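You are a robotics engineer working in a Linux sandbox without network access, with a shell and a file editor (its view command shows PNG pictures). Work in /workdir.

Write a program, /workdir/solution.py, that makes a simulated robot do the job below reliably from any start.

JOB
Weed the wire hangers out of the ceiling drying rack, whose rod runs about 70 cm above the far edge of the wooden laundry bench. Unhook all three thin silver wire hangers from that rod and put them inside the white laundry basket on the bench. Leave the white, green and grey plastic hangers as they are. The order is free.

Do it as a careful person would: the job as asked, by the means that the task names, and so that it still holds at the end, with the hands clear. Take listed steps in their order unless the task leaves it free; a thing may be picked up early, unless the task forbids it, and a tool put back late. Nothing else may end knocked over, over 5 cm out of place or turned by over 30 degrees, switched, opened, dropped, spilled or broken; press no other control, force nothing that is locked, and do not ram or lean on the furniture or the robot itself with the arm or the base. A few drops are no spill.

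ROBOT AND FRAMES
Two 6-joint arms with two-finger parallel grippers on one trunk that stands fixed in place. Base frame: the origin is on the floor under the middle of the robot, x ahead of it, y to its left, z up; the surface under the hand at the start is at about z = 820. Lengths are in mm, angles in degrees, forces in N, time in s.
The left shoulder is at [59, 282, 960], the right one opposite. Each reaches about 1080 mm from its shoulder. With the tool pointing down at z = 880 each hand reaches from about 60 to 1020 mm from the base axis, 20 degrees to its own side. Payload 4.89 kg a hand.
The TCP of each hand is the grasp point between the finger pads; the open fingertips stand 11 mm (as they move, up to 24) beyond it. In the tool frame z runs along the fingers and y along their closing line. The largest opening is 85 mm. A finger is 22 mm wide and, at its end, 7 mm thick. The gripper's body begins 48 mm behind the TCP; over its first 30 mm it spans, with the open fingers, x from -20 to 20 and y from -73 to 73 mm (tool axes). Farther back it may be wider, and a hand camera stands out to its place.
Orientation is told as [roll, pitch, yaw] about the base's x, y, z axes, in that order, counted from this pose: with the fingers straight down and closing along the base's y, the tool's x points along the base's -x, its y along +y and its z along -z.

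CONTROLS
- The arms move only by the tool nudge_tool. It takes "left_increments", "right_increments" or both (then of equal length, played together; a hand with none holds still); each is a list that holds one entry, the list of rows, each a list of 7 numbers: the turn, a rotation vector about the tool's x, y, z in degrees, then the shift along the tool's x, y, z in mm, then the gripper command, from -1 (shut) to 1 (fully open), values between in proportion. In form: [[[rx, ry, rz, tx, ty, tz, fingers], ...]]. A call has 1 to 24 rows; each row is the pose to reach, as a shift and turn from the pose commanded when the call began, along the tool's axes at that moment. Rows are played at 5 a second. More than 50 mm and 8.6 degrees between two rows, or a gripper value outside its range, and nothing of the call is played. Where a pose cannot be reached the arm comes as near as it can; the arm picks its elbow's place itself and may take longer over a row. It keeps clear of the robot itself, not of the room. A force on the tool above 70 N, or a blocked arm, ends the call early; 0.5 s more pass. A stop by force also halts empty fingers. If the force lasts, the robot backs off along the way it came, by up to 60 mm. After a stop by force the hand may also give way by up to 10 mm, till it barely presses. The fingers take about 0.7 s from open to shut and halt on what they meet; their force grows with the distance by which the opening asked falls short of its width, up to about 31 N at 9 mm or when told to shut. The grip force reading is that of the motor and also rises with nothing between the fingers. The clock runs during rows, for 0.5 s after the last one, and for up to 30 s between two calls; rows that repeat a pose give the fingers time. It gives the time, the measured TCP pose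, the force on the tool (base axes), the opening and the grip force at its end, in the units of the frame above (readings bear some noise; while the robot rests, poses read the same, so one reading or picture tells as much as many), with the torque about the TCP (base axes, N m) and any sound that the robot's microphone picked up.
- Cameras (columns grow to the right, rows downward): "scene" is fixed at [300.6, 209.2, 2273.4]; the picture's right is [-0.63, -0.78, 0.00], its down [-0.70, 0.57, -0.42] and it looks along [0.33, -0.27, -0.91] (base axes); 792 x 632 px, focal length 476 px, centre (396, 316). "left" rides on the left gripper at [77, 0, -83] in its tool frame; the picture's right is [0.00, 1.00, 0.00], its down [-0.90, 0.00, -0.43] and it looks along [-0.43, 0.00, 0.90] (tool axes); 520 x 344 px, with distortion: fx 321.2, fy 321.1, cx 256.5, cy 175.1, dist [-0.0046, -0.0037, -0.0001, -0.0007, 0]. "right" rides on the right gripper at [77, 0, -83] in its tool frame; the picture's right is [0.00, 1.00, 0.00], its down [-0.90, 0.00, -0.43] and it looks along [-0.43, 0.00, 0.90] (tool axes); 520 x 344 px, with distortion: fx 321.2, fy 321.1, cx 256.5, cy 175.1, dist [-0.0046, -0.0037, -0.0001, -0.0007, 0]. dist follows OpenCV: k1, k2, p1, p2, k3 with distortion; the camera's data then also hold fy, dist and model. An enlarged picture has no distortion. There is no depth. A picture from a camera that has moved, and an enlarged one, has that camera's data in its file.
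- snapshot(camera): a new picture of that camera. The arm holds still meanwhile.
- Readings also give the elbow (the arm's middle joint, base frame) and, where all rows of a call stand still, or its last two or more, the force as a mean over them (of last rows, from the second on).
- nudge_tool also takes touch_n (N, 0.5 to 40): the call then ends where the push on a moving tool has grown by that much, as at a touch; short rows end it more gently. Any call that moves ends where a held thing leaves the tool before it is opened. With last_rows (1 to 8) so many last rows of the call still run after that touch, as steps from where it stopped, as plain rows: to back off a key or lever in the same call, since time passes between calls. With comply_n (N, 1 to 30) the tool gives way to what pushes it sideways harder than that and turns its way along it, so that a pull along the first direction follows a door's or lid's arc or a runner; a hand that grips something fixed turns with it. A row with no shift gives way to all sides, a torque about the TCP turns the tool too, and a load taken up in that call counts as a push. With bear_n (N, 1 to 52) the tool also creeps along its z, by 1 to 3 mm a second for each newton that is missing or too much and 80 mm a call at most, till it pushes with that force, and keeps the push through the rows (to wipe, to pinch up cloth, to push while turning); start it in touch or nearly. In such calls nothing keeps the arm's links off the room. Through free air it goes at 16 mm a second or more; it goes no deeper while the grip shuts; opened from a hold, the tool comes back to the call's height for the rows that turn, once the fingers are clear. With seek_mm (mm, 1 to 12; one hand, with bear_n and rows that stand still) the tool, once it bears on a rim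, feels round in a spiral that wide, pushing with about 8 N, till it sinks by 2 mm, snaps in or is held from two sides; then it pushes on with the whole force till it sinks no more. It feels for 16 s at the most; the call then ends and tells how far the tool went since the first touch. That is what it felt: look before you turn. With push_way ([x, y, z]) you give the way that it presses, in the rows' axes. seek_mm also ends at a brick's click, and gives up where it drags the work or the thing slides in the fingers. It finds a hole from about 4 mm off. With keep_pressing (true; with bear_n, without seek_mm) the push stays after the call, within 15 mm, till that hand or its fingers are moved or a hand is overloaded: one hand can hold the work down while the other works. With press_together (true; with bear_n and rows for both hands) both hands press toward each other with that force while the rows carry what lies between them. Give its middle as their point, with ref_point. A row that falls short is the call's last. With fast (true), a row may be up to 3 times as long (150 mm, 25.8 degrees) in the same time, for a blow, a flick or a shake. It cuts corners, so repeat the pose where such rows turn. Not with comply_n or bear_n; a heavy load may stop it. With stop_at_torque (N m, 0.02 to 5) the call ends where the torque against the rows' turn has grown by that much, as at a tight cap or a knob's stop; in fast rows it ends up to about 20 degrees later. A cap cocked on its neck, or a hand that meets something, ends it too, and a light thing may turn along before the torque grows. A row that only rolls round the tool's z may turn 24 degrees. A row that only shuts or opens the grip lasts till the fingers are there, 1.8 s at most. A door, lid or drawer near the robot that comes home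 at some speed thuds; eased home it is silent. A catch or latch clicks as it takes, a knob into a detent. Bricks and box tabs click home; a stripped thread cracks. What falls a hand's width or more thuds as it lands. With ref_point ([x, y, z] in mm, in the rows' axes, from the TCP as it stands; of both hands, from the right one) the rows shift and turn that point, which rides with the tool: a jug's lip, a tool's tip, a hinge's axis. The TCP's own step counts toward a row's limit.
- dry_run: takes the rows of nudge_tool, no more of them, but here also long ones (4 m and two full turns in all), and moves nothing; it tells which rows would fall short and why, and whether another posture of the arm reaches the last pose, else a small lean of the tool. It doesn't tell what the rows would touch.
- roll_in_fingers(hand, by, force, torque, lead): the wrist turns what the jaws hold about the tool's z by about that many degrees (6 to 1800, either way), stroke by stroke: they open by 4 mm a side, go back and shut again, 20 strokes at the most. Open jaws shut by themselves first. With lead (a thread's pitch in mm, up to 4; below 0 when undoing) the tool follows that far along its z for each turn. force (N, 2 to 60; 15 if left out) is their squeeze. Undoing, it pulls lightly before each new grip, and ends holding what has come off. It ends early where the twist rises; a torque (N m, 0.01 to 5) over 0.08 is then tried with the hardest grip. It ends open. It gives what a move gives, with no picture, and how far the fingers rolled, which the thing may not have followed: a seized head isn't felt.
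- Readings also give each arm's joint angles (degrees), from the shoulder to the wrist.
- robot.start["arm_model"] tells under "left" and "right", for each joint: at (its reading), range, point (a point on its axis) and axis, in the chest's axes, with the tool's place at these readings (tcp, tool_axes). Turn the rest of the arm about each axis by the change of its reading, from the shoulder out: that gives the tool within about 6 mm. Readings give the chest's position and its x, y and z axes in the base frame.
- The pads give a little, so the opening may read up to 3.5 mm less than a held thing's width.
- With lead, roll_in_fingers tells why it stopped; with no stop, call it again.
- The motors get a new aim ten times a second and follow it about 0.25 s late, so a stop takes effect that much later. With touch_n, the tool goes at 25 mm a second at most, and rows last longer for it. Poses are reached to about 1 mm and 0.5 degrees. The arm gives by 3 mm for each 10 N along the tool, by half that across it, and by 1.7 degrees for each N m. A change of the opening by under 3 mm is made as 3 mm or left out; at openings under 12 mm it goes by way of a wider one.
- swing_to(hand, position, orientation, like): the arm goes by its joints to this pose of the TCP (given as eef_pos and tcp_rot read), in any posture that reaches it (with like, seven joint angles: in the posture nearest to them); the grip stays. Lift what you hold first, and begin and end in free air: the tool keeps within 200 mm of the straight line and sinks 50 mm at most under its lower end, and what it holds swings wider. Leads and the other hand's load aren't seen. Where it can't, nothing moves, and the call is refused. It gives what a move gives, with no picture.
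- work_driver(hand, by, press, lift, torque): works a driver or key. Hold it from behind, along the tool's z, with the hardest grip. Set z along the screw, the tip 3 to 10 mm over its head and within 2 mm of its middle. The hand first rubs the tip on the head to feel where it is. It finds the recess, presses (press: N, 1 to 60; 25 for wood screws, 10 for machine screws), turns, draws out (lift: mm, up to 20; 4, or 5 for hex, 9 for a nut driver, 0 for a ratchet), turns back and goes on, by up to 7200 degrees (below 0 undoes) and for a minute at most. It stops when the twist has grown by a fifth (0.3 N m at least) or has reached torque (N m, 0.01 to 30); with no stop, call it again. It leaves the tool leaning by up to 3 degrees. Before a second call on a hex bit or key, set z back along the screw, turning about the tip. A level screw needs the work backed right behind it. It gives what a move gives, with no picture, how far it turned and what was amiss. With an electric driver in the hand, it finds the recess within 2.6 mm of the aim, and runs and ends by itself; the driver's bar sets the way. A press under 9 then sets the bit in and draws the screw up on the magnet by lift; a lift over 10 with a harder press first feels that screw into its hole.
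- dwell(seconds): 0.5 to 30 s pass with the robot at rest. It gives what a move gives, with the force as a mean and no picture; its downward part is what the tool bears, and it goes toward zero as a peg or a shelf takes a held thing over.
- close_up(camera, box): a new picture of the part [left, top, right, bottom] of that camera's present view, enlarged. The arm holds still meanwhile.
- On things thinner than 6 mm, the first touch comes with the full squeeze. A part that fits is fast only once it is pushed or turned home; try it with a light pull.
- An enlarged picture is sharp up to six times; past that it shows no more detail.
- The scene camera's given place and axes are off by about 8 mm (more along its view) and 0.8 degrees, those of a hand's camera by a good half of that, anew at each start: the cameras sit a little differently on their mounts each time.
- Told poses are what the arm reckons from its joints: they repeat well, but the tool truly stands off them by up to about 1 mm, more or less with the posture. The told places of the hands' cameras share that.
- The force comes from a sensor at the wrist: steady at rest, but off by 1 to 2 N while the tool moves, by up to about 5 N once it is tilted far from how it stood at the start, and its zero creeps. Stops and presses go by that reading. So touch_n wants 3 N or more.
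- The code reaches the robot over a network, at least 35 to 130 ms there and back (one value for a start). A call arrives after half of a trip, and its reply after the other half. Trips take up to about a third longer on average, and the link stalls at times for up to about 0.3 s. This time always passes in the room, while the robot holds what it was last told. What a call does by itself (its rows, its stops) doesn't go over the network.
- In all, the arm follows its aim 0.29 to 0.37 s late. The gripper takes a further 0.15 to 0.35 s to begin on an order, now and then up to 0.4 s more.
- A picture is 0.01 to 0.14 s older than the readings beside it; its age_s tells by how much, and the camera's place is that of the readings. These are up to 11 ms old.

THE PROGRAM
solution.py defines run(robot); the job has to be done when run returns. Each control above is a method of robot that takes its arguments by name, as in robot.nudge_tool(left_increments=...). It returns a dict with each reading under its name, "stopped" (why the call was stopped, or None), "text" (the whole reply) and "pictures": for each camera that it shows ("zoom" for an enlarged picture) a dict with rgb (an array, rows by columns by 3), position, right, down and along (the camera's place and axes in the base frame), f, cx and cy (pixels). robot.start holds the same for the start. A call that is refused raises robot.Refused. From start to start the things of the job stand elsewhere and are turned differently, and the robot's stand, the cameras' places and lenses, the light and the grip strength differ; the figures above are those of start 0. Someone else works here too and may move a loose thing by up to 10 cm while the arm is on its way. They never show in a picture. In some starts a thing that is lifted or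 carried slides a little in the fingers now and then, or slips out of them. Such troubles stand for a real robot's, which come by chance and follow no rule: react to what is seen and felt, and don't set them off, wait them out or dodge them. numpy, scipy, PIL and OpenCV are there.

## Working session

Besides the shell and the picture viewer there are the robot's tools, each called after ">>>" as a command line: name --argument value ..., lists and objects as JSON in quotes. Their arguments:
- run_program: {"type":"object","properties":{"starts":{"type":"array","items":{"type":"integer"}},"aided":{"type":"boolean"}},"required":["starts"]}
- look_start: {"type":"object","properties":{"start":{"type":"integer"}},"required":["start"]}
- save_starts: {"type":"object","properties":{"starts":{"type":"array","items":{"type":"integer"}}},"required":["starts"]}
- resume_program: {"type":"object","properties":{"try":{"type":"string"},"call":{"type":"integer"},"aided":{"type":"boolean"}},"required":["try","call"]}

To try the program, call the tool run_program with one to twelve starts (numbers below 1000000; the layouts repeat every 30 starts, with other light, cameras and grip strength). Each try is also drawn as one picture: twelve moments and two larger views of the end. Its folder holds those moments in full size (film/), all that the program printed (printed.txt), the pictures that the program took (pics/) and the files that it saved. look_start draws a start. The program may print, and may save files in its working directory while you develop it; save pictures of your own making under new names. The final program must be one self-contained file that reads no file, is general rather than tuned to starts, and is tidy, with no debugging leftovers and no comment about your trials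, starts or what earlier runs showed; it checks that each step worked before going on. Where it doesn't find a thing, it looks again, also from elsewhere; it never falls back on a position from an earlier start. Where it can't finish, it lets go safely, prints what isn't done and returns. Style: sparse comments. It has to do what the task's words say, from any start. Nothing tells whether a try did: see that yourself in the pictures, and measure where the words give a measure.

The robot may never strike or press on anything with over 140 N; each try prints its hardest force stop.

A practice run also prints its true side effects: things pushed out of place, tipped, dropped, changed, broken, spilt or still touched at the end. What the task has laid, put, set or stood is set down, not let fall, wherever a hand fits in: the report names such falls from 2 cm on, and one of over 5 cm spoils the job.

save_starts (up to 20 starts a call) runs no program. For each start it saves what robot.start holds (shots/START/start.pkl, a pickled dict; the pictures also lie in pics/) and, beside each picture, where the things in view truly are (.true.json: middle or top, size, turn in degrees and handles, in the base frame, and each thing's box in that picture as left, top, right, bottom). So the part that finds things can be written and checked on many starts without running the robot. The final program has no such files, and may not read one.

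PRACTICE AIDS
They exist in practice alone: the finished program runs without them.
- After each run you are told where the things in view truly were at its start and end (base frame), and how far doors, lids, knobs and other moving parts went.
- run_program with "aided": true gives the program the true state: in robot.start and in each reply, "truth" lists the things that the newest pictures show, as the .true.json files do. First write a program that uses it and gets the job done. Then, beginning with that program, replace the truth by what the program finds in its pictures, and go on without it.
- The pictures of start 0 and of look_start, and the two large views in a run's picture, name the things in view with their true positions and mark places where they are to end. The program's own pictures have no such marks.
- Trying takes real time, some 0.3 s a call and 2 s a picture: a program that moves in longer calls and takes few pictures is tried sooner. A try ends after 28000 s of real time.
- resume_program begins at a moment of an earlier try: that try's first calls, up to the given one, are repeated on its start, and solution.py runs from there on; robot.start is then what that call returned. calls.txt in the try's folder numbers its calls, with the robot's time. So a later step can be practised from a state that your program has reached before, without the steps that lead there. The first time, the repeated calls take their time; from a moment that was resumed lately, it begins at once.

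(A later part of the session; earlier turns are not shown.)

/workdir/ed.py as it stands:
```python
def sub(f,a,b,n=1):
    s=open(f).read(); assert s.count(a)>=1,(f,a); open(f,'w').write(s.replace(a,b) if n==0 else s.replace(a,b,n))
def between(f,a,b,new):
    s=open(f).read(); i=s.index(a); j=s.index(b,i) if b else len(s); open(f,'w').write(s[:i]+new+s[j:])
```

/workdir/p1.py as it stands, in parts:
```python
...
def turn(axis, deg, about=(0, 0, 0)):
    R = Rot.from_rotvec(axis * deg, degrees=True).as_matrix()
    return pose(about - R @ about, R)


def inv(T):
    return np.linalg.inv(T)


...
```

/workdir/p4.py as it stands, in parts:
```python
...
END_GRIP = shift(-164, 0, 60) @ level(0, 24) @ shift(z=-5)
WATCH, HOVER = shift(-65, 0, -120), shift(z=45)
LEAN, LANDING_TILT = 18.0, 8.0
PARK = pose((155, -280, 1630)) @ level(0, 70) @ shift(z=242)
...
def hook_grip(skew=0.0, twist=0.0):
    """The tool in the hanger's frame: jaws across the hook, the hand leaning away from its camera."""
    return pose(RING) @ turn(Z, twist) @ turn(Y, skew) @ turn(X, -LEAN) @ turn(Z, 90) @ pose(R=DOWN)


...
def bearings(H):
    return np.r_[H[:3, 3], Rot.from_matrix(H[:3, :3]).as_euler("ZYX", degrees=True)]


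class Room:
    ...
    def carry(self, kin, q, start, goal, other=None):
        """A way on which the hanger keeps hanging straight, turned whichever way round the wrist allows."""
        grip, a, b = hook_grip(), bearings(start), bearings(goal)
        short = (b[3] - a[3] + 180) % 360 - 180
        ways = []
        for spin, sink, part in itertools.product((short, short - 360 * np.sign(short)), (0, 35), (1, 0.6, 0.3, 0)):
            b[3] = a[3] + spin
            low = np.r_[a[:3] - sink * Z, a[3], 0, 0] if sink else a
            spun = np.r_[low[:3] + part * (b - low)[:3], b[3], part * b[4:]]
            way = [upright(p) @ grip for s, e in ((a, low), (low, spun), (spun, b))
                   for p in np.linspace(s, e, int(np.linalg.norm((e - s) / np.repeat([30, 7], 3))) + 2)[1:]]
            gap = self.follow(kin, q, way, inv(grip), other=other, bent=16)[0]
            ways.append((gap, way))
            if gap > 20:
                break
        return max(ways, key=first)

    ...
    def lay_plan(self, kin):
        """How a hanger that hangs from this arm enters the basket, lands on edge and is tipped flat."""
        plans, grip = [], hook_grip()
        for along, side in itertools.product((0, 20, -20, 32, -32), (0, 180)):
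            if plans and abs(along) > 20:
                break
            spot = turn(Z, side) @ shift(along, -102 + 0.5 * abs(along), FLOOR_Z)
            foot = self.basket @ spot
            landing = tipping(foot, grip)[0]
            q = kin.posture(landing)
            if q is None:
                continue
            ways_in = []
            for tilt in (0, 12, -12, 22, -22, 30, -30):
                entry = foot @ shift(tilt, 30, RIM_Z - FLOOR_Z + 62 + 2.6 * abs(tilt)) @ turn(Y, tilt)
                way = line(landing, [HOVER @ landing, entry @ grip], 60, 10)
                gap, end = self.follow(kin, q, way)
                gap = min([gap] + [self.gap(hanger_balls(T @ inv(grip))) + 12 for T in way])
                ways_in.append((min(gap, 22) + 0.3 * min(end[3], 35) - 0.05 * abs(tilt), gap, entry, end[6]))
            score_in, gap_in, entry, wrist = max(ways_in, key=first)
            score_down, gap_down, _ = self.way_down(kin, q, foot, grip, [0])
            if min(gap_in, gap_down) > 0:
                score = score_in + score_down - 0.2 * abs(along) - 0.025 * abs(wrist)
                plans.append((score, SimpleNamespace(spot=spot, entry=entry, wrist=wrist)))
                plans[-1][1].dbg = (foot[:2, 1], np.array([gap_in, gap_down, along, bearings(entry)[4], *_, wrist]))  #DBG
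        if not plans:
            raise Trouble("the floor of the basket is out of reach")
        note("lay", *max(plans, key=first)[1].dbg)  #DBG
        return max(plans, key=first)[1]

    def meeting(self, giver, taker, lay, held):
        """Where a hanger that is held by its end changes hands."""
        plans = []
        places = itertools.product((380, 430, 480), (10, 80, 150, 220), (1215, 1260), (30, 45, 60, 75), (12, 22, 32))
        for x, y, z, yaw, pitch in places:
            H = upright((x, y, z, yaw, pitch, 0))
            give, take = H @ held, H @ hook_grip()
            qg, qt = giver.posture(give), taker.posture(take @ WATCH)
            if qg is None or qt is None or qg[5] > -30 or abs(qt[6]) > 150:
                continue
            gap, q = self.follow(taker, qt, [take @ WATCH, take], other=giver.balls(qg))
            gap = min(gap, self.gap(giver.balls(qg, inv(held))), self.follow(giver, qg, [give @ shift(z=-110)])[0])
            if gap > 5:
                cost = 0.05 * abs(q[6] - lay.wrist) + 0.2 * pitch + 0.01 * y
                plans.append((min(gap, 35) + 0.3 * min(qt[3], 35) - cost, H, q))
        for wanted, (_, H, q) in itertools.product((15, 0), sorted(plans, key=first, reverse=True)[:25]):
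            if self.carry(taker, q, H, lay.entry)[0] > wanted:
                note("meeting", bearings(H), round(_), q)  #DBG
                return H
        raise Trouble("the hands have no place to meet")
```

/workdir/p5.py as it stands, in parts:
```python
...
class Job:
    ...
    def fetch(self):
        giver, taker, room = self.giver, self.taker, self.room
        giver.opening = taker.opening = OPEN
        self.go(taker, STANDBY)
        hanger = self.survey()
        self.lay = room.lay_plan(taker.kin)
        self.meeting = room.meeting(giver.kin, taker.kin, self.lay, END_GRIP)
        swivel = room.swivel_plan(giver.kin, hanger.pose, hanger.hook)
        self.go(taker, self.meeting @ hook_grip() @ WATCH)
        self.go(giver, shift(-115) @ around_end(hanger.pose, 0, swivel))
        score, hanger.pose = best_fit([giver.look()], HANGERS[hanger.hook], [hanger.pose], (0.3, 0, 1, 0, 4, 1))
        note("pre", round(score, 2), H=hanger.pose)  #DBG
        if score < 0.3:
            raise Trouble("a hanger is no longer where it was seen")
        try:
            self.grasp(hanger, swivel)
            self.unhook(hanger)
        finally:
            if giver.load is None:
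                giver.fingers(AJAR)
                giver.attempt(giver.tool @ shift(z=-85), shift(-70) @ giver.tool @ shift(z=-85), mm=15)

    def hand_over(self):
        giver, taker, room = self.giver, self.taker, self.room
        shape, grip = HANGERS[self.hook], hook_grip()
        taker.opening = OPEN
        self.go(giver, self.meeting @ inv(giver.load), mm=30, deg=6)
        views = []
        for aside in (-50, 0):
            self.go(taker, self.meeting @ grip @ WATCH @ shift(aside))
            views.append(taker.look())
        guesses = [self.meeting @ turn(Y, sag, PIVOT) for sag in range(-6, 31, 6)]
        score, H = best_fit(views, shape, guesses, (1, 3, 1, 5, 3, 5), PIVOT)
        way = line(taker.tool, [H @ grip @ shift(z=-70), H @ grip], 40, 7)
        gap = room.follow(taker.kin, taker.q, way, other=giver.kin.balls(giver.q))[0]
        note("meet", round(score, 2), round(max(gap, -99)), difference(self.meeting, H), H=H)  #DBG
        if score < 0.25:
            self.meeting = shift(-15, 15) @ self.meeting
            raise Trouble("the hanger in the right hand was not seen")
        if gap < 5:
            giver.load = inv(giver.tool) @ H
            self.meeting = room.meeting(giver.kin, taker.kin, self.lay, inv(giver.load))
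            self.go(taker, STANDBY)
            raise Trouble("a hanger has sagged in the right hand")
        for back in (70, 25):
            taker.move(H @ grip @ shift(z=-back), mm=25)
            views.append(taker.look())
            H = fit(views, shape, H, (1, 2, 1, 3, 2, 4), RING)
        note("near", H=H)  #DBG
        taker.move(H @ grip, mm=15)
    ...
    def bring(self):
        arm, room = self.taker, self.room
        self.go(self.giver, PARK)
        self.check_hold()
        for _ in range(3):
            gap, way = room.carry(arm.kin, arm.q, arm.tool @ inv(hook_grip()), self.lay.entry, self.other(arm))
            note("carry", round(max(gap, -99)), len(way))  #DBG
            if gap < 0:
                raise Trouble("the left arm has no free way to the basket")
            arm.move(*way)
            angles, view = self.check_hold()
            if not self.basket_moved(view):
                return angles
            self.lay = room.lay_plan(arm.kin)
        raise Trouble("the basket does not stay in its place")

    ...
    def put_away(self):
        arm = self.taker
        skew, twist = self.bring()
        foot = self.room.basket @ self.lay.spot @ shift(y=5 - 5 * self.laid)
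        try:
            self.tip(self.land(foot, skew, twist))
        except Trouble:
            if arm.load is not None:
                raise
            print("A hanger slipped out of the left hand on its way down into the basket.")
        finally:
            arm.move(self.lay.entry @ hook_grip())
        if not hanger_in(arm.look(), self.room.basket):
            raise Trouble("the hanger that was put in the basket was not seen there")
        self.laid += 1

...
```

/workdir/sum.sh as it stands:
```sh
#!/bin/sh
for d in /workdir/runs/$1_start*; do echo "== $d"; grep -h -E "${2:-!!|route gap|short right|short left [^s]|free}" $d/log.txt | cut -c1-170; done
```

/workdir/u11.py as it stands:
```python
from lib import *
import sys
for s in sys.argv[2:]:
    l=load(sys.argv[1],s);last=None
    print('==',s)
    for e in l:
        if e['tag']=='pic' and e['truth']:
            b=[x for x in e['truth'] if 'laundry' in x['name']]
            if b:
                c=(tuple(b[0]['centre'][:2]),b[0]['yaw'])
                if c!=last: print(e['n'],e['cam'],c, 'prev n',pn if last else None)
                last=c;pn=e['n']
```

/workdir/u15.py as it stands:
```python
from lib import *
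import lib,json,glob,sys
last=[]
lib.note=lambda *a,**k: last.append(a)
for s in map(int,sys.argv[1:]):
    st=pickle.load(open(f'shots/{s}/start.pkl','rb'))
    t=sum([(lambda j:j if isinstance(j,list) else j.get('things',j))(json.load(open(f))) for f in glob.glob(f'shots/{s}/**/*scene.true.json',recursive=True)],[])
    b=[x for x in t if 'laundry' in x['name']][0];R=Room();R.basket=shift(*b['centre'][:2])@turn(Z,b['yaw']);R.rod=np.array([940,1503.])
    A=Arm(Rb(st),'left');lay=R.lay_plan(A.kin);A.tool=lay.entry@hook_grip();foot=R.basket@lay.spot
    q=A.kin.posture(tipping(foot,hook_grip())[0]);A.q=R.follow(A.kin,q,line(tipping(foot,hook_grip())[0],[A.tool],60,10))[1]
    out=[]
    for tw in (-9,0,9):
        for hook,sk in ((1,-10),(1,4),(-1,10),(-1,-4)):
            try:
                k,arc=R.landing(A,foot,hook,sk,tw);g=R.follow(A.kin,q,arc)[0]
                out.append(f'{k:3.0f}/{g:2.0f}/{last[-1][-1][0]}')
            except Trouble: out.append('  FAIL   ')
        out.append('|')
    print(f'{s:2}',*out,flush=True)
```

```bash
cd /workdir && ./sum.sh 034 'landing|flat|!!|squared' | cut -c1-120 | sed 's/(0, \[1299.0, 1519.0\])//g'; python u11.py 034 137 139 123 136 61 29
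```

```text
== /workdir/runs/034_start123
 42   94.6 landing 0.7 -0.3 True 0.7 (17, (82, -7, 0))
 45  103.5 landing -3.5 -0.5 True 0.0 (16, (82, -7, 0))
 48  111.7 landing -4.0 -0.7 True 0.0 (17, (82, -7, 0))
 51  119.0 landing 4 -0.6 True 4.0 (14, (82, -7, 5.5))
 53  121.5 squared [ 1.  -0.2]
 56  131.5 flat 29 53.2 [(82, [823.0, 859.0]), , ]
 94  210.0 landing 6.3 0.9 True 6.3 (34, (82, -21, -5.5))
 97  218.6 landing 9.9 2.4 True 9.9 (24, (82, -14, 4))
100  225.7 landing -4 2.7 True -4.0 (18, (82, -7, -5.5))
102  228.7 squared [ 1.2 -4. ]
105  238.4 flat 28 52.8 [(90, [824.0, 828.0]), (82, [824.0, 861.0]), ]
144  318.7 landing 1.9 -0.5 True 1.9 (15, (82, -7, 2.75))
148  329.1 landing 1.9 -1.3 True 1.9 (14, (82, -7, 2.75))
150  331.2 squared [ 2.4 -1.1]
153  340.8 flat 29 53.5 [(90, [824.0, 828.0]), (90, [828.0, 832.0]), (85, [829.0, 856.0])]
== /workdir/runs/034_start136
 44  104.6 landing 2.0 0.3 True 2.0 (29, (82, -14, 5.5))
 47  113.8 landing 2.0 0.4 True 2.0 (29, (82, -14, 5.5))
 49  115.1 squared [1.6 0.4]
 52  124.8 flat 28 53.3 [(82, [823.0, 857.0]), , ]
 93  216.4 landing 8.9 -2.0 True 8.9 (17, (78, -21, 4))
 96  225.9 landing -4 -1.8 True -4.0 (17, (82, -14, -5.5))
 98  228.9 squared [0.9 3.8]
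101  238.5 flat 31 52.7 [(90, [824.0, 828.0]), (83, [824.0, 860.0]), ]
143  332.7 landing 2.3 0.3 True 2.3 (35, (82, -21, 5.5))
146  341.9 landing 2.3 -0.0 True 2.3 (35, (82, -21, 5.5))
148  343.1 squared [0.6 0.1]
151  352.9 flat 28 53.3 [(90, [824.0, 828.0]), (90, [828.0, 832.0]), (84, [828.0, 858.0])]
== /workdir/runs/034_start137
 43   94.1 landing 0.7 -0.4 True 0.7 (16, (82, -7, 0))
 47  105.0 landing 0.7 -0.1 True 0.7 (16, (82, -7, 0))
 49  107.1 squared [ 1.6 -0.1]
 52  116.7 flat 26 53.2 [(84, [821.0, 864.0]), , ]
 91  197.8 landing 1.2 -0.2 True 1.2 (27, (82, -14, -5.5))
 94  206.9 landing 5.3 -0.2 True 5.3 (34, (82, -14, -5.5))
 97  214.2 landing -4 -0.2 True -4.0 (18, (82, -7, -5.5))
 99  216.6 squared [1.1 0.8]
102  226.2 flat 27 53.2 [(90, [824.0, 828.0]), (82, [824.0, 860.0]), ]
142  308.5 landing -0.9 -0.2 True 0.0 (15, (82, -7, 0))
146  320.1 landing 0.0 0.0 True 0.0 (15, (82, -7, 0))
148  321.4 squared [1.9 0.4]
152  332.5 flat 28 53.2 [(90, [824.0, 828.0]), (90, [828.0, 832.0]), (87, [828.0, 872.0])]
== /workdir/runs/034_start139
 44  110.2 landing -6.8 -2.2 True -6.8 (29, (82, -14, 5.5))
 47  119.6 landing 4 -2.5 True 4.0 (22, (82, -14, 5.5))
 49  122.3 squared [ 0.9 -3.3]
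 52  132.1 flat 29 53.1 [(82, [823.0, 858.0]), , ]
 93  222.2 landing 0.9 -0.2 True 0.9 (16, (82, -14, 0))
 96  232.6 landing 0.9 -0.2 True 0.9 (16, (82, -14, 0))
 98  233.8 squared [0.7 0.5]
101  243.6 flat 28 52.8 [(90, [824.0, 828.0]), (93, [816.0, 890.0]), ]
143  339.6 landing -7.5 -1.6 True -7.5 (24, (82, -14, -4))
146  349.8 landing 4 -1.6 True 4.0 (21, (82, -14, 5.5))
148  352.7 squared [ 1.5 -1.8]
151  362.5 flat 30 53.1 [(90, [824.0, 828.0]), (90, [828.0, 832.0]), (84, [827.0, 859.0])]
== /workdir/runs/034_start29
 44  100.1 landing -7.5 2.0 True -7.5 (29, (82, -14, -4))
 47  109.8 landing 4 2.5 True 4.0 (29, (82, -21, 5.5))
 49  112.8 squared [1.5 4.5]
 52  122.3 flat 27 52.4 [(83, [823.0, 859.0]), , ]
 93  211.6 landing 7.4 0.1 True 7.4 (18, (82, -21, 4))
 96  221.0 landing -4 1.7 True -4.0 (20, (82, -14, -5.5))
 98  224.2 squared [-2.8 -2.6]
101  233.9 flat 30 53.0 [(90, [824.0, 828.0]), (82, [825.0, 861.0]), ]
143  323.6 landing -2.7 -0.3 True -2.7 (39, (82, -21, 5.5))
146  332.8 landing -2.7 0.0 True -2.7 (39, (82, -21, 5.5))
148  334.1 squared [-5.6 -0.5]
152  345.3 flat 29 52.7 [(90, [824.0, 828.0]), (90, [828.0, 832.0]), (86, [827.0, 864.0])]
== /workdir/runs/034_start61
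 44  103.5 landing 1.6 0.1 True 1.6 (15, (66, 0, 5.5))
 47  114.8 landing 1.6 0.1 True 1.6 (15, (66, 0, 5.5))
 49  116.5 squared [1.  0.1]
 52  124.8 flat 79 53.1 [(66, [823.0, 917.0]), , ]
 93  217.3 landing 1.3 -0.1 True 1.3 (13, (66, 0, 0))
 97  228.8 landing 1.3 -0.6 True 1.3 (13, (66, 0, 0))
 99  231.6 squared [-0.2  0.6]
102  240.0 flat 79 52.8 [(90, [824.0, 828.0]), (71, [821.0, 932.0]), ]
144  330.5 landing 3.3 0.5 True 3.3 (14, (66, 0, 5.5))
147  340.9 landing 3.3 0.0 True 3.3 (14, (66, 0, 5.5))
149  343.1 squared [ 1.2 -0.1]
152  351.9 flat 83 53.1 [(90, [824.0, 828.0]), (89, [827.0, 835.0]), (66, [822.0, 924.0])]
== 137
2 right ((407.0, -154.0), -92.0) prev n None
== 139
2 right ((342.0, -250.0), -90.0) prev n None
== 123
2 right ((380.0, -149.0), -90.0) prev n None
== 136
2 right ((380.0, -195.0), -90.0) prev n None
== 61
2 right ((357.0, -420.0), 89.0) prev n None
== 29
2 right ((380.0, -182.0), -90.0) prev n None
52 left ((380.0, -183.0), -90.0) prev n 49
```

```bash
cd /workdir && mkdir -p old/v6 && cp p?.py old/v6/ && python - <<'E'
from ed import *
sub('p4.py',"LEAN, LANDING_TILT = 18.0, 8.0","LEAN, LANDING_TILT, CARRYING_SKEW = 18.0, 8.0, 10.0")
sub('p4.py',"def meeting(self, giver, taker, lay, held):","def meeting(self, giver, taker, lay, held, hook):")
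sub('p4.py',"give, take = H @ held, H @ hook_grip()","give, take = H @ held, H @ hook_grip(CARRYING_SKEW * hook)")
sub('p4.py',"- cost, H, q))","- cost, H, take, q))")
sub('p4.py',"(_, H, q) in","(_, H, take, q) in")
sub('p4.py',"self.carry(taker, q, H, lay.entry)","self.carry(taker, q, take, lay.entry)")
sub('p4.py',"""        grip, a, b = hook_grip(), bearings(start), bearings(goal)
""","""        grip = hook_grip()
        a, b = bearings(start @ inv(grip)), bearings(goal @ inv(grip))
""")
sub('p4.py',"@ turn(Y, tilt)\n","@ turn(Y, tilt) @ grip\n")
sub('p4.py',"entry @ grip]","entry]")
sub('p4.py',"bearings(entry)[4]","bearings(entry @ inv(grip))[4]")
sub('p5.py',"self.lay.entry @ hook_grip()","self.lay.entry")
sub('p5.py',"arm.q, arm.tool @ inv(hook_grip()), self.lay.entry","arm.q, arm.tool, self.lay.entry")
sub('p5.py',"self.lay, END_GRIP)","self.lay, END_GRIP, hanger.hook)")
sub('p5.py',"self.lay, inv(giver.load))","self.lay, inv(giver.load), self.hook)")
sub('p5.py',"self.meeting @ hook_grip() @ WATCH","self.meeting @ hook_grip(CARRYING_SKEW * hanger.hook) @ WATCH")
sub('p5.py',"HANGERS[self.hook], hook_grip()","HANGERS[self.hook], hook_grip(CARRYING_SKEW * self.hook)")
sub('u15.py',"lay.entry@hook_grip()","lay.entry")
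E
./mk.sh; cat u2.py; python - <<'E'
import sys;sys.path.insert(0,'/workdir')
from lib import *
L=inv(hook_grip(5,8));print(np.degrees(np.arcsin([L[1,2],-L[1,1]])))
E
```

```text
1041 solution.py
from lib import *
from t3 import truth
np.set_printoptions(precision=0)
for s,dx,dy in [(s,0,0) for s in (0,1,3,5,7,11,12,15,18,24)]+[(5,0,-100),(1,80,0),(0,0,-100),(0,80,0),(12,0,100)]:
    d=pickle.load(open(f'shots/{s}/start.pkl','rb'));t=truth(s)
    b=[x for x in t if 'laundry' in x['name']][0];B=shift(dx,dy)@shift(*b['centre'][:2])@turn(Z,b['yaw'])
    KL,KR=Kinematics(d,'left'),Kinematics(d,'right');W=Room();W.basket=B;W.rod=np.array([940,1503.]);t0=time.time()
    print(s,dx,dy,bearings(B)[[0,1,3]])
    try:
        p=W.lay_plan(KL)
        m=W.meeting(KR,KL,p,END_GRIP)
        c=W.carry(KL,KL.posture(m@hook_grip()),m,p.entry);print('    carry',round(c[0]),len(c[1]))
        qp=KR.posture(PARK);q=KL.posture(p.entry@hook_grip())
        print('    park',qp,W.gap(KR.balls(qp)),[round(ball_gap(KL.balls(KL.inverse(T,q),inv(hook_grip()) if k<2 else None),KR.balls(qp))) for k,T in enumerate([p.entry@hook_grip()]+tipping(B@p.spot,0))],round(time.time()-t0,1))
    except Trouble as e: print('   ',e)
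[5. 8.]
```

>>> run_program --starts '[137,139,28,48]' --aided true

```text
start 137: the program ran to its end; ended at 344 s after 158 calls; force stops 0; side effects: none; picture: runs/035_start137/film.png
truly, at the start (base frame, mm): wire hanger middle [940.0, -197.0, 1409.0], turned 4.0 degrees; laundry basket middle [407.0, -154.0, 955.0], turned -92.0 degrees; wire hanger middle [940.0, -110.0, 1409.0], turned 163.0 degrees; wire hanger middle [940.0, -41.0, 1409.0], turned -17.0 degrees; peg jaw middle [652.0, -392.0, 825.0], turned to -0.0 degrees (shut 0.0, open 16.0); clothes peg middle [646.0, -398.0, 825.0], turned -15.0 degrees
truly, at the end (base frame, mm): wire hanger middle [428.0, -165.0, 826.0], turned -87.0 degrees; laundry basket middle [407.0, -154.0, 955.0], turned -92.0 degrees; wire hanger middle [422.0, -153.0, 830.0], turned 85.0 degrees; wire hanger middle [417.0, -162.0, 834.0], turned -87.0 degrees
truly, parts that move: peg jaw turns from 0 (shut) to 16 (open) degrees: -0 at the start, -0 to -0 on the way, -0 at the end; right rack extension slides from -190 (shut) to 120 (open) mm: 0 at the start, 0 to 0 on the way, 0 at the end; sock clip turns from 0 (shut) to 30 (open) degrees: -0 at the start, -0 to -0 on the way, -0 at the end; sock clip turns from 0 (shut) to 30 (open) degrees: -0 at the start, -0 to -0 on the way, -0 at the end; sock clip turns from 0 (shut) to 30 (open) degrees: -0 at the start, -0 to -0 on the way, -0 at the end; peg jaw turns from 0 (shut) to 16 (open) degrees: -0 at the start, -0 to -0 on the way, -0 at the end; peg jaw turns from 0 (shut) to 16 (open) degrees: -0 at the start, -0 to -0 on the way, -0 at the end; peg jaw turns from 0 (shut) to 16 (open) degrees: -0 at the start, -0 to -0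 on the way, -0 at the end
Done: all 3 wire hangers lie in the basket.

start 139: the program ran to its end; ended at 392 s after 169 calls; force stops 0; side effects: none; picture: runs/035_start139/film.png
truly, at the start (base frame, mm): wire hanger middle [940.0, -297.0, 1409.0], turned 4.0 degrees; laundry basket middle [342.0, -250.0, 955.0], turned -90.0 degrees; wire hanger middle [940.0, -210.0, 1409.0], turned 163.0 degrees; wire hanger middle [940.0, -141.0, 1409.0], turned -17.0 degrees; plastic hanger middle [940.0, 289.0, 1410.0], turned -175.0 degrees
truly, at the end (base frame, mm): wire hanger middle [321.0, -248.0, 826.0], turned 96.0 degrees; laundry basket middle [342.0, -250.0, 955.0], turned -90.0 degrees; wire hanger middle [321.0, -257.0, 830.0], turned -90.0 degrees; wire hanger middle [332.0, -252.0, 834.0], turned 91.0 degrees
truly, parts that move: right rack extension slides from -190 (shut) to 120 (open) mm: 0 at the start, 0 to 0 on the way, 0 at the end; peg jaw turns from 0 (shut) to 16 (open) degrees: -0 at the start, -0 to -0 on the way, -0 at the end; peg jaw turns from 0 (shut) to 16 (open) degrees: -0 at the start, -0 to -0 on the way, -0 at the end; peg jaw turns from 0 (shut) to 16 (open) degrees: -0 at the start, -0 to -0 on the way, -0 at the end; peg jaw turns from 0 (shut) to 16 (open) degrees: -0 at the start, -0 to -0 on the way, -0 at the end; peg jaw turns from 0 (shut) to 16 (open) degrees: -0 at the start, -0 to -0 on the way, -0 at the end; peg jaw turns from 0 (shut) to 16 (open) degrees: -0 at the start, -0 to -0 on the way, -0 at the end; drying rack slides from 0 (shut) to 850 (open) mm: -0 at the start, -0 to -0 on the way, -0 at the end
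Done: all 3 wire hangers lie in the basket.

start 28: the program ran to its end; ended at 365 s after 160 calls; force stops 0; side effects: none; picture: runs/035_start28/film.png
truly, at the start (base frame, mm): wire hanger middle [940.0, -197.0, 1409.0], turned 4.0 degrees; laundry basket middle [380.0, -182.0, 955.0], turned -90.0 degrees; wire hanger middle [940.0, -110.0, 1409.0], turned 163.0 degrees; wire hanger middle [940.0, -41.0, 1409.0], turned -17.0 degrees
truly, at the end (base frame, mm): wire hanger middle [356.0, -181.0, 826.0], turned 90.0 degrees; laundry basket middle [380.0, -182.0, 955.0], turned -90.0 degrees; wire hanger middle [360.0, -188.0, 830.0], turned -90.0 degrees; wire hanger middle [369.0, -187.0, 834.0], turned 89.0 degrees
truly, parts that move: right rack extension slides from -190 (shut) to 120 (open) mm: 0 at the start, 0 to 0 on the way, 0 at the end; sock clip turns from 0 (shut) to 30 (open) degrees: -0 at the start, -0 to -0 on the way, -0 at the end; sock clip turns from 0 (shut) to 30 (open) degrees: -0 at the start, -0 to -0 on the way, -0 at the end; sock clip turns from 0 (shut) to 30 (open) degrees: -0 at the start, -0 to -0 on the way, -0 at the end; peg jaw turns from 0 (shut) to 16 (open) degrees: -0 at the start, -0 to -0 on the way, -0 at the end; peg jaw turns from 0 (shut) to 16 (open) degrees: -0 at the start, -0 to -0 on the way, -0 at the end; peg jaw turns from 0 (shut) to 16 (open) degrees: -0 at the start, -0 to -0 on the way, -0 at the end; peg jaw turns from 0 (shut) to 16 (open) degrees: -0 at the start, -0 to -0 on the way, -0 at the end
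Done: all 3 wire hangers lie in the basket.

start 48: the program ran to its end; ended at 364 s after 154 calls; force stops 0; side effects: none; picture: runs/035_start48/film.png
truly, at the start (base frame, mm): wire hanger middle [940.0, -197.0, 1409.0], turned 4.0 degrees; laundry basket middle [352.0, -234.0, 955.0], turned 88.0 degrees; wire hanger middle [940.0, -110.0, 1409.0], turned 163.0 degrees; wire hanger middle [940.0, -41.0, 1409.0], turned -17.0 degrees; peg jaw middle [615.0, -431.0, 825.0], turned to -0.0 degrees (shut 0.0, open 16.0); clothes peg middle [609.0, -437.0, 825.0], turned -15.0 degrees
truly, at the end (base frame, mm): wire hanger middle [332.0, -236.0, 826.0], turned 88.0 degrees; laundry basket middle [354.0, -234.0, 955.0], turned 88.0 degrees; wire hanger middle [344.0, -242.0, 830.0], turned -87.0 degrees; wire hanger middle [342.0, -236.0, 834.0], turned 88.0 degrees
truly, parts that move: peg jaw turns from 0 (shut) to 16 (open) degrees: -0 at the start, -0 to -0 on the way, -0 at the end; right rack extension slides from -190 (shut) to 120 (open) mm: 0 at the start, 0 to 0 on the way, 0 at the end; sock clip turns from 0 (shut) to 30 (open) degrees: -0 at the start, -0 to -0 on the way, -0 at the end; sock clip turns from 0 (shut) to 30 (open) degrees: -0 at the start, -0 to -0 on the way, -0 at the end; sock clip turns from 0 (shut) to 30 (open) degrees: -0 at the start, -0 to -0 on the way, -0 at the end; peg jaw turns from 0 (shut) to 16 (open) degrees: -0 at the start, -0 to -0 on the way, -0 at the end; peg jaw turns from 0 (shut) to 16 (open) degrees: -0 at the start, -0 to -0 on the way, -0 at the end; peg jaw turns from 0 (shut) to 16 (open) degrees: -0 at the start, -0 to -0 on the way, -0 at the end
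A hanger slipped out of the left hand on its way down into the basket.
Done: all 3 wire hangers lie in the basket.
```

```bash
cd /workdir && ./sum.sh 035 'hold|down|flat|!!' | cut -c1-120 | sed 's/(0, \[1299.0, 1519.0\])//g; s/ err.*//'; python u11.py 035 137 139 28 48
```

```text
== /workdir/runs/035_start137
 40   85.1 hold 53.2 0.55 [  0.8 -11.4  -0.   -0.7  -0.5  -0.9]
 43   92.0 hold 53.2 0.6 [  0.6 -11.2   0.2  -0.6  -0.7  -0.7]
 45  102.1 down 11 rise -1
 46  102.1 hold 53.2 0.5 [  0.9 -12.2  -0.3  -1.3  -1.8   2.1]
 48  104.4 hold 53.2 0.48 [ 1.1 -7.4 -0.2 -2.  -1.2  3. ]
 51  114.0 flat 27 53.2 [(82, [823.0, 858.0]), , ]
 87  182.4 hold 53.2 0.52 [ 0.   9.7  0.5 -0.3  0.3  0.5]
 89  188.3 hold 53.2 0.53 [ 0.1 11.7  0.9  1.1 -0.4  1.4]
 91  200.1 down -6 rise 3
 92  200.1 hold 53.2 0.5 [-0.2 10.1  0.2  0.1  0.3  2.8]
 94  207.3 down -5 rise 5
 95  207.3 hold 53.2 0.49 [ 0.1  9.7  0.2 -0.6 -1.2  3.2]
 97  214.8 down -5 rise 0
 98  214.8 hold 53.2 0.51 [-0.8  8.4  0.2 -0.6 -0.4  3.5]
100  216.4 hold 53.2 0.5 [-0.3  8.5  0.1  0.1 -1.3  4.6]
103  225.9 flat 27 53.2 [(90, [824.0, 828.0]), (82, [823.0, 861.0]), ]
140  301.6 hold 53.2 0.55 [  0.2 -11.4  -0.   -0.7   0.3   0.4]
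143  308.4 hold 53.2 0.53 [  0.  -13.6  -0.4  -1.6  -0.5   1.4]
145  318.0 down 14 rise 3
146  318.0 hold 52.8 0.5 [  0.4 -17.1  -0.1  -0.8  -0.9   1.6]
148  325.4 down 17 rise 1
149  325.4 hold 52.4 0.51 [  0.3 -17.8  -0.3  -0.9  -0.6   1.5]
151  328.3 hold 53.2 0.47 [ 0.4 -8.   0.1 -0.6  0.9  1.6]
154  337.9 flat 28 53.2 [(90, [824.0, 828.0]), (90, [828.0, 832.0]), (83, [828.0, 863.0])]
== /workdir/runs/035_start139
 40   89.9 hold 53.1 0.56 [ -0.1 -10.4   0.1  -0.9  -0.4  -0.4]
 44  105.3 hold 53.1 0.53 [ -0.2 -12.1   0.   -1.7  -0.5  -0.6]
 46  114.6 down 7 rise 8
 47  114.6 hold 53.1 0.65 [ -0.3 -11.6   0.   -1.8   0.2  -0.9]
 49  121.5 down 6 rise 12
 50  121.5 hold 53.1 0.66 [ -0.2 -11.5   0.   -1.5  -0.8  -0.2]
 53  130.8 down 6 rise 3
 54  130.8 hold 53.1 0.62 [-2.  -9.3  1.  -1.8 -0.1 -0.2]
 56  132.3 hold 53.1 0.63 [-1.6 -6.9  1.2 -1.  -0.5  1.2]
 59  141.9 flat 29 53.1 [(82, [823.0, 858.0]), , ]
 96  215.3 hold 53.1 0.6 [-0.  10.3  0.1  1.2 -0.  -0.5]
100  229.4 hold 53.1 0.57 [ 0.1 10.4  0.3  0.9 -0.4 -0.1]
102  240.1 down -10 rise 0
103  240.1 hold 53.1 0.61 [-0.8 10.8  0.3  1.1 -0.3  0.1]
105  242.5 hold 53.7 0.62 [-0.8  7.8  0.6  0.5  0.6  0.7]
108  252.2 flat 27 53.1 [(90, [824.0, 828.0]), (83, [824.0, 858.0]), ]
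146  331.2 hold 53.1 0.56 [  0.5 -12.9  -0.   -0.8  -2.5   0. ]
150  346.1 hold 53.1 0.46 [  0.2 -13.3  -0.3  -1.1  -1.9   1.1]
152  357.5 down 8 rise 10
153  357.5 hold 53.1 0.59 [  0.5 -12.9   0.1  -0.5  -2.2   0.9]
155  364.8 down 8 rise 11
156  364.8 hold 53.1 0.58 [  0.3 -12.5  -0.1   0.   -1.8   0.9]
159  373.7 down 8 rise 1
160  373.7 hold 53.7 0.52 [-1.  -9.4  0.3 -0.5 -1.4  1.2]
162  375.5 hold 53.7 0.54 [-1.1 -6.9  0.1 -1.7 -1.9  3.4]
165  385.2 flat 28 53.7 [(90, [824.0, 828.0]), (90, [828.0, 832.0]), (84, [829.0, 855.0])]
== /workdir/runs/035_start28
 40   87.1 hold 53.1 0.6 [  0.1 -10.9   0.   -1.2   0.1   0.9]
 44  101.4 hold 53.1 0.57 [-0.5 -9.7  0.  -1.2  1.2  2.1]
 47  112.1 down 10 rise 2
 48  112.1 hold 53.1 0.61 [ -0.8 -12.   -1.1  -1.3   1.4   2.1]
 50  114.0 hold 53.1 0.61 [-0.9 -6.7 -1.3 -1.7  1.9  4. ]
 53  123.6 flat 28 53.1 [(81, [823.0, 860.0]), , ]
 90  198.6 hold 53.1 0.65 [-0.2 11.4 -0.   1.2 -0.  -1.4]
 94  212.4 hold 53.1 0.56 [ 0.  11.5  0.1  1.7 -0.9 -0.5]
 96  221.6 down -12 rise 8
 97  221.6 hold 52.9 0.57 [ 0.6 15.4  0.1  1.  -0.3 -0.5]
 99  229.0 down -15 rise 1
100  229.0 hold 52.9 0.57 [ 0.7 16.6  0.3  0.3 -1.1 -0.5]
102  231.7 hold 53.1 0.57 [-0.   8.6  0.2  1.4  0.7  1.2]
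105  241.4 flat 28 53.1 [(90, [824.0, 828.0]), (82, [824.0, 859.0]), ]
143  321.0 hold 53.1 0.59 [  0.5 -11.6   0.1  -1.6  -1.   -0.5]
147  335.3 hold 52.9 0.51 [ -0.1 -16.4  -0.8  -1.8   0.    1.1]
150  346.6 down 11 rise 3
151  346.6 hold 53.1 0.53 [ -1.2 -12.9  -0.6  -1.7  -0.7   1.8]
153  348.9 hold 53.1 0.55 [-1.9 -6.9 -0.8 -1.6  0.7  4.7]
156  358.6 flat 29 53.1 [(90, [824.0, 828.0]), (90, [827.0, 833.0]), (83, [829.0, 859.0])]
== /workdir/runs/035_start48
 40   86.9 hold 53.0 0.6 [ -0.1 -12.2  -0.2  -1.2  -1.4   0.2]
 44  102.4 hold 52.7 0.58 [ -0.3 -16.   -1.   -2.   -1.3   0.2]
 47  114.4 down 8 rise 4
 48  114.4 hold 53.0 0.59 [ -3.4 -13.2  -2.6  -2.2   0.6   0.7]
 50  123.5 down 10 rise -4
 51  123.5 hold 53.0 0.58 [ -3.8 -12.3  -2.5  -1.4   0.8   1.1]
 53  125.6 hold 53.0 0.57 [-4.4 -6.3 -2.9 -1.3  1.3  2. ]
 56  135.1 flat 26 53.0 [(82, [823.0, 857.0]), , ]
 93  212.0 hold 53.0 0.59 [-0.4 11.3  0.3  0.8  0.5  1. ]
 97  226.4 hold 52.0 0.52 [-0.9 16.   8.5  0.9  1.7  1.1]
 99  236.6 down -16 rise 2
100  236.6 hold 52.0 0.49 [-2.  16.1  8.9 -0.2  3.3  0.4]
101  240.2 !! ['stopped in row 9 (left hand): the held thing left the tool; the commanded pose is now the measured one']
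137  319.4 hold 53.0 0.58 [  0.  -14.8  -0.9  -0.5   0.2  -2.2]
141  334.5 hold 53.0 0.57 [ -0.  -13.7  -0.6   0.3   0.4  -1.5]
144  345.4 down 8 rise 3
145  345.4 hold 53.0 0.48 [ -1.1 -11.4  -1.8  -1.    0.2   0.3]
147  347.3 hold 53.0 0.47 [-1.7 -7.2 -1.7 -0.7  1.   1.4]
150  357.8 flat 28 53.0 [(90, [824.0, 828.0]), (90, [828.0, 832.0]), (84, [829.0, 858.0])]
== 137
2 right ((407.0, -154.0), -92.0) prev n None
== 139
2 right ((342.0, -250.0), -90.0) prev n None
== 28
2 right ((380.0, -182.0), -90.0) prev n None
== 48
2 right ((352.0, -234.0), 88.0) prev n None
103 left ((354.0, -234.0), 88.0) prev n 100
```

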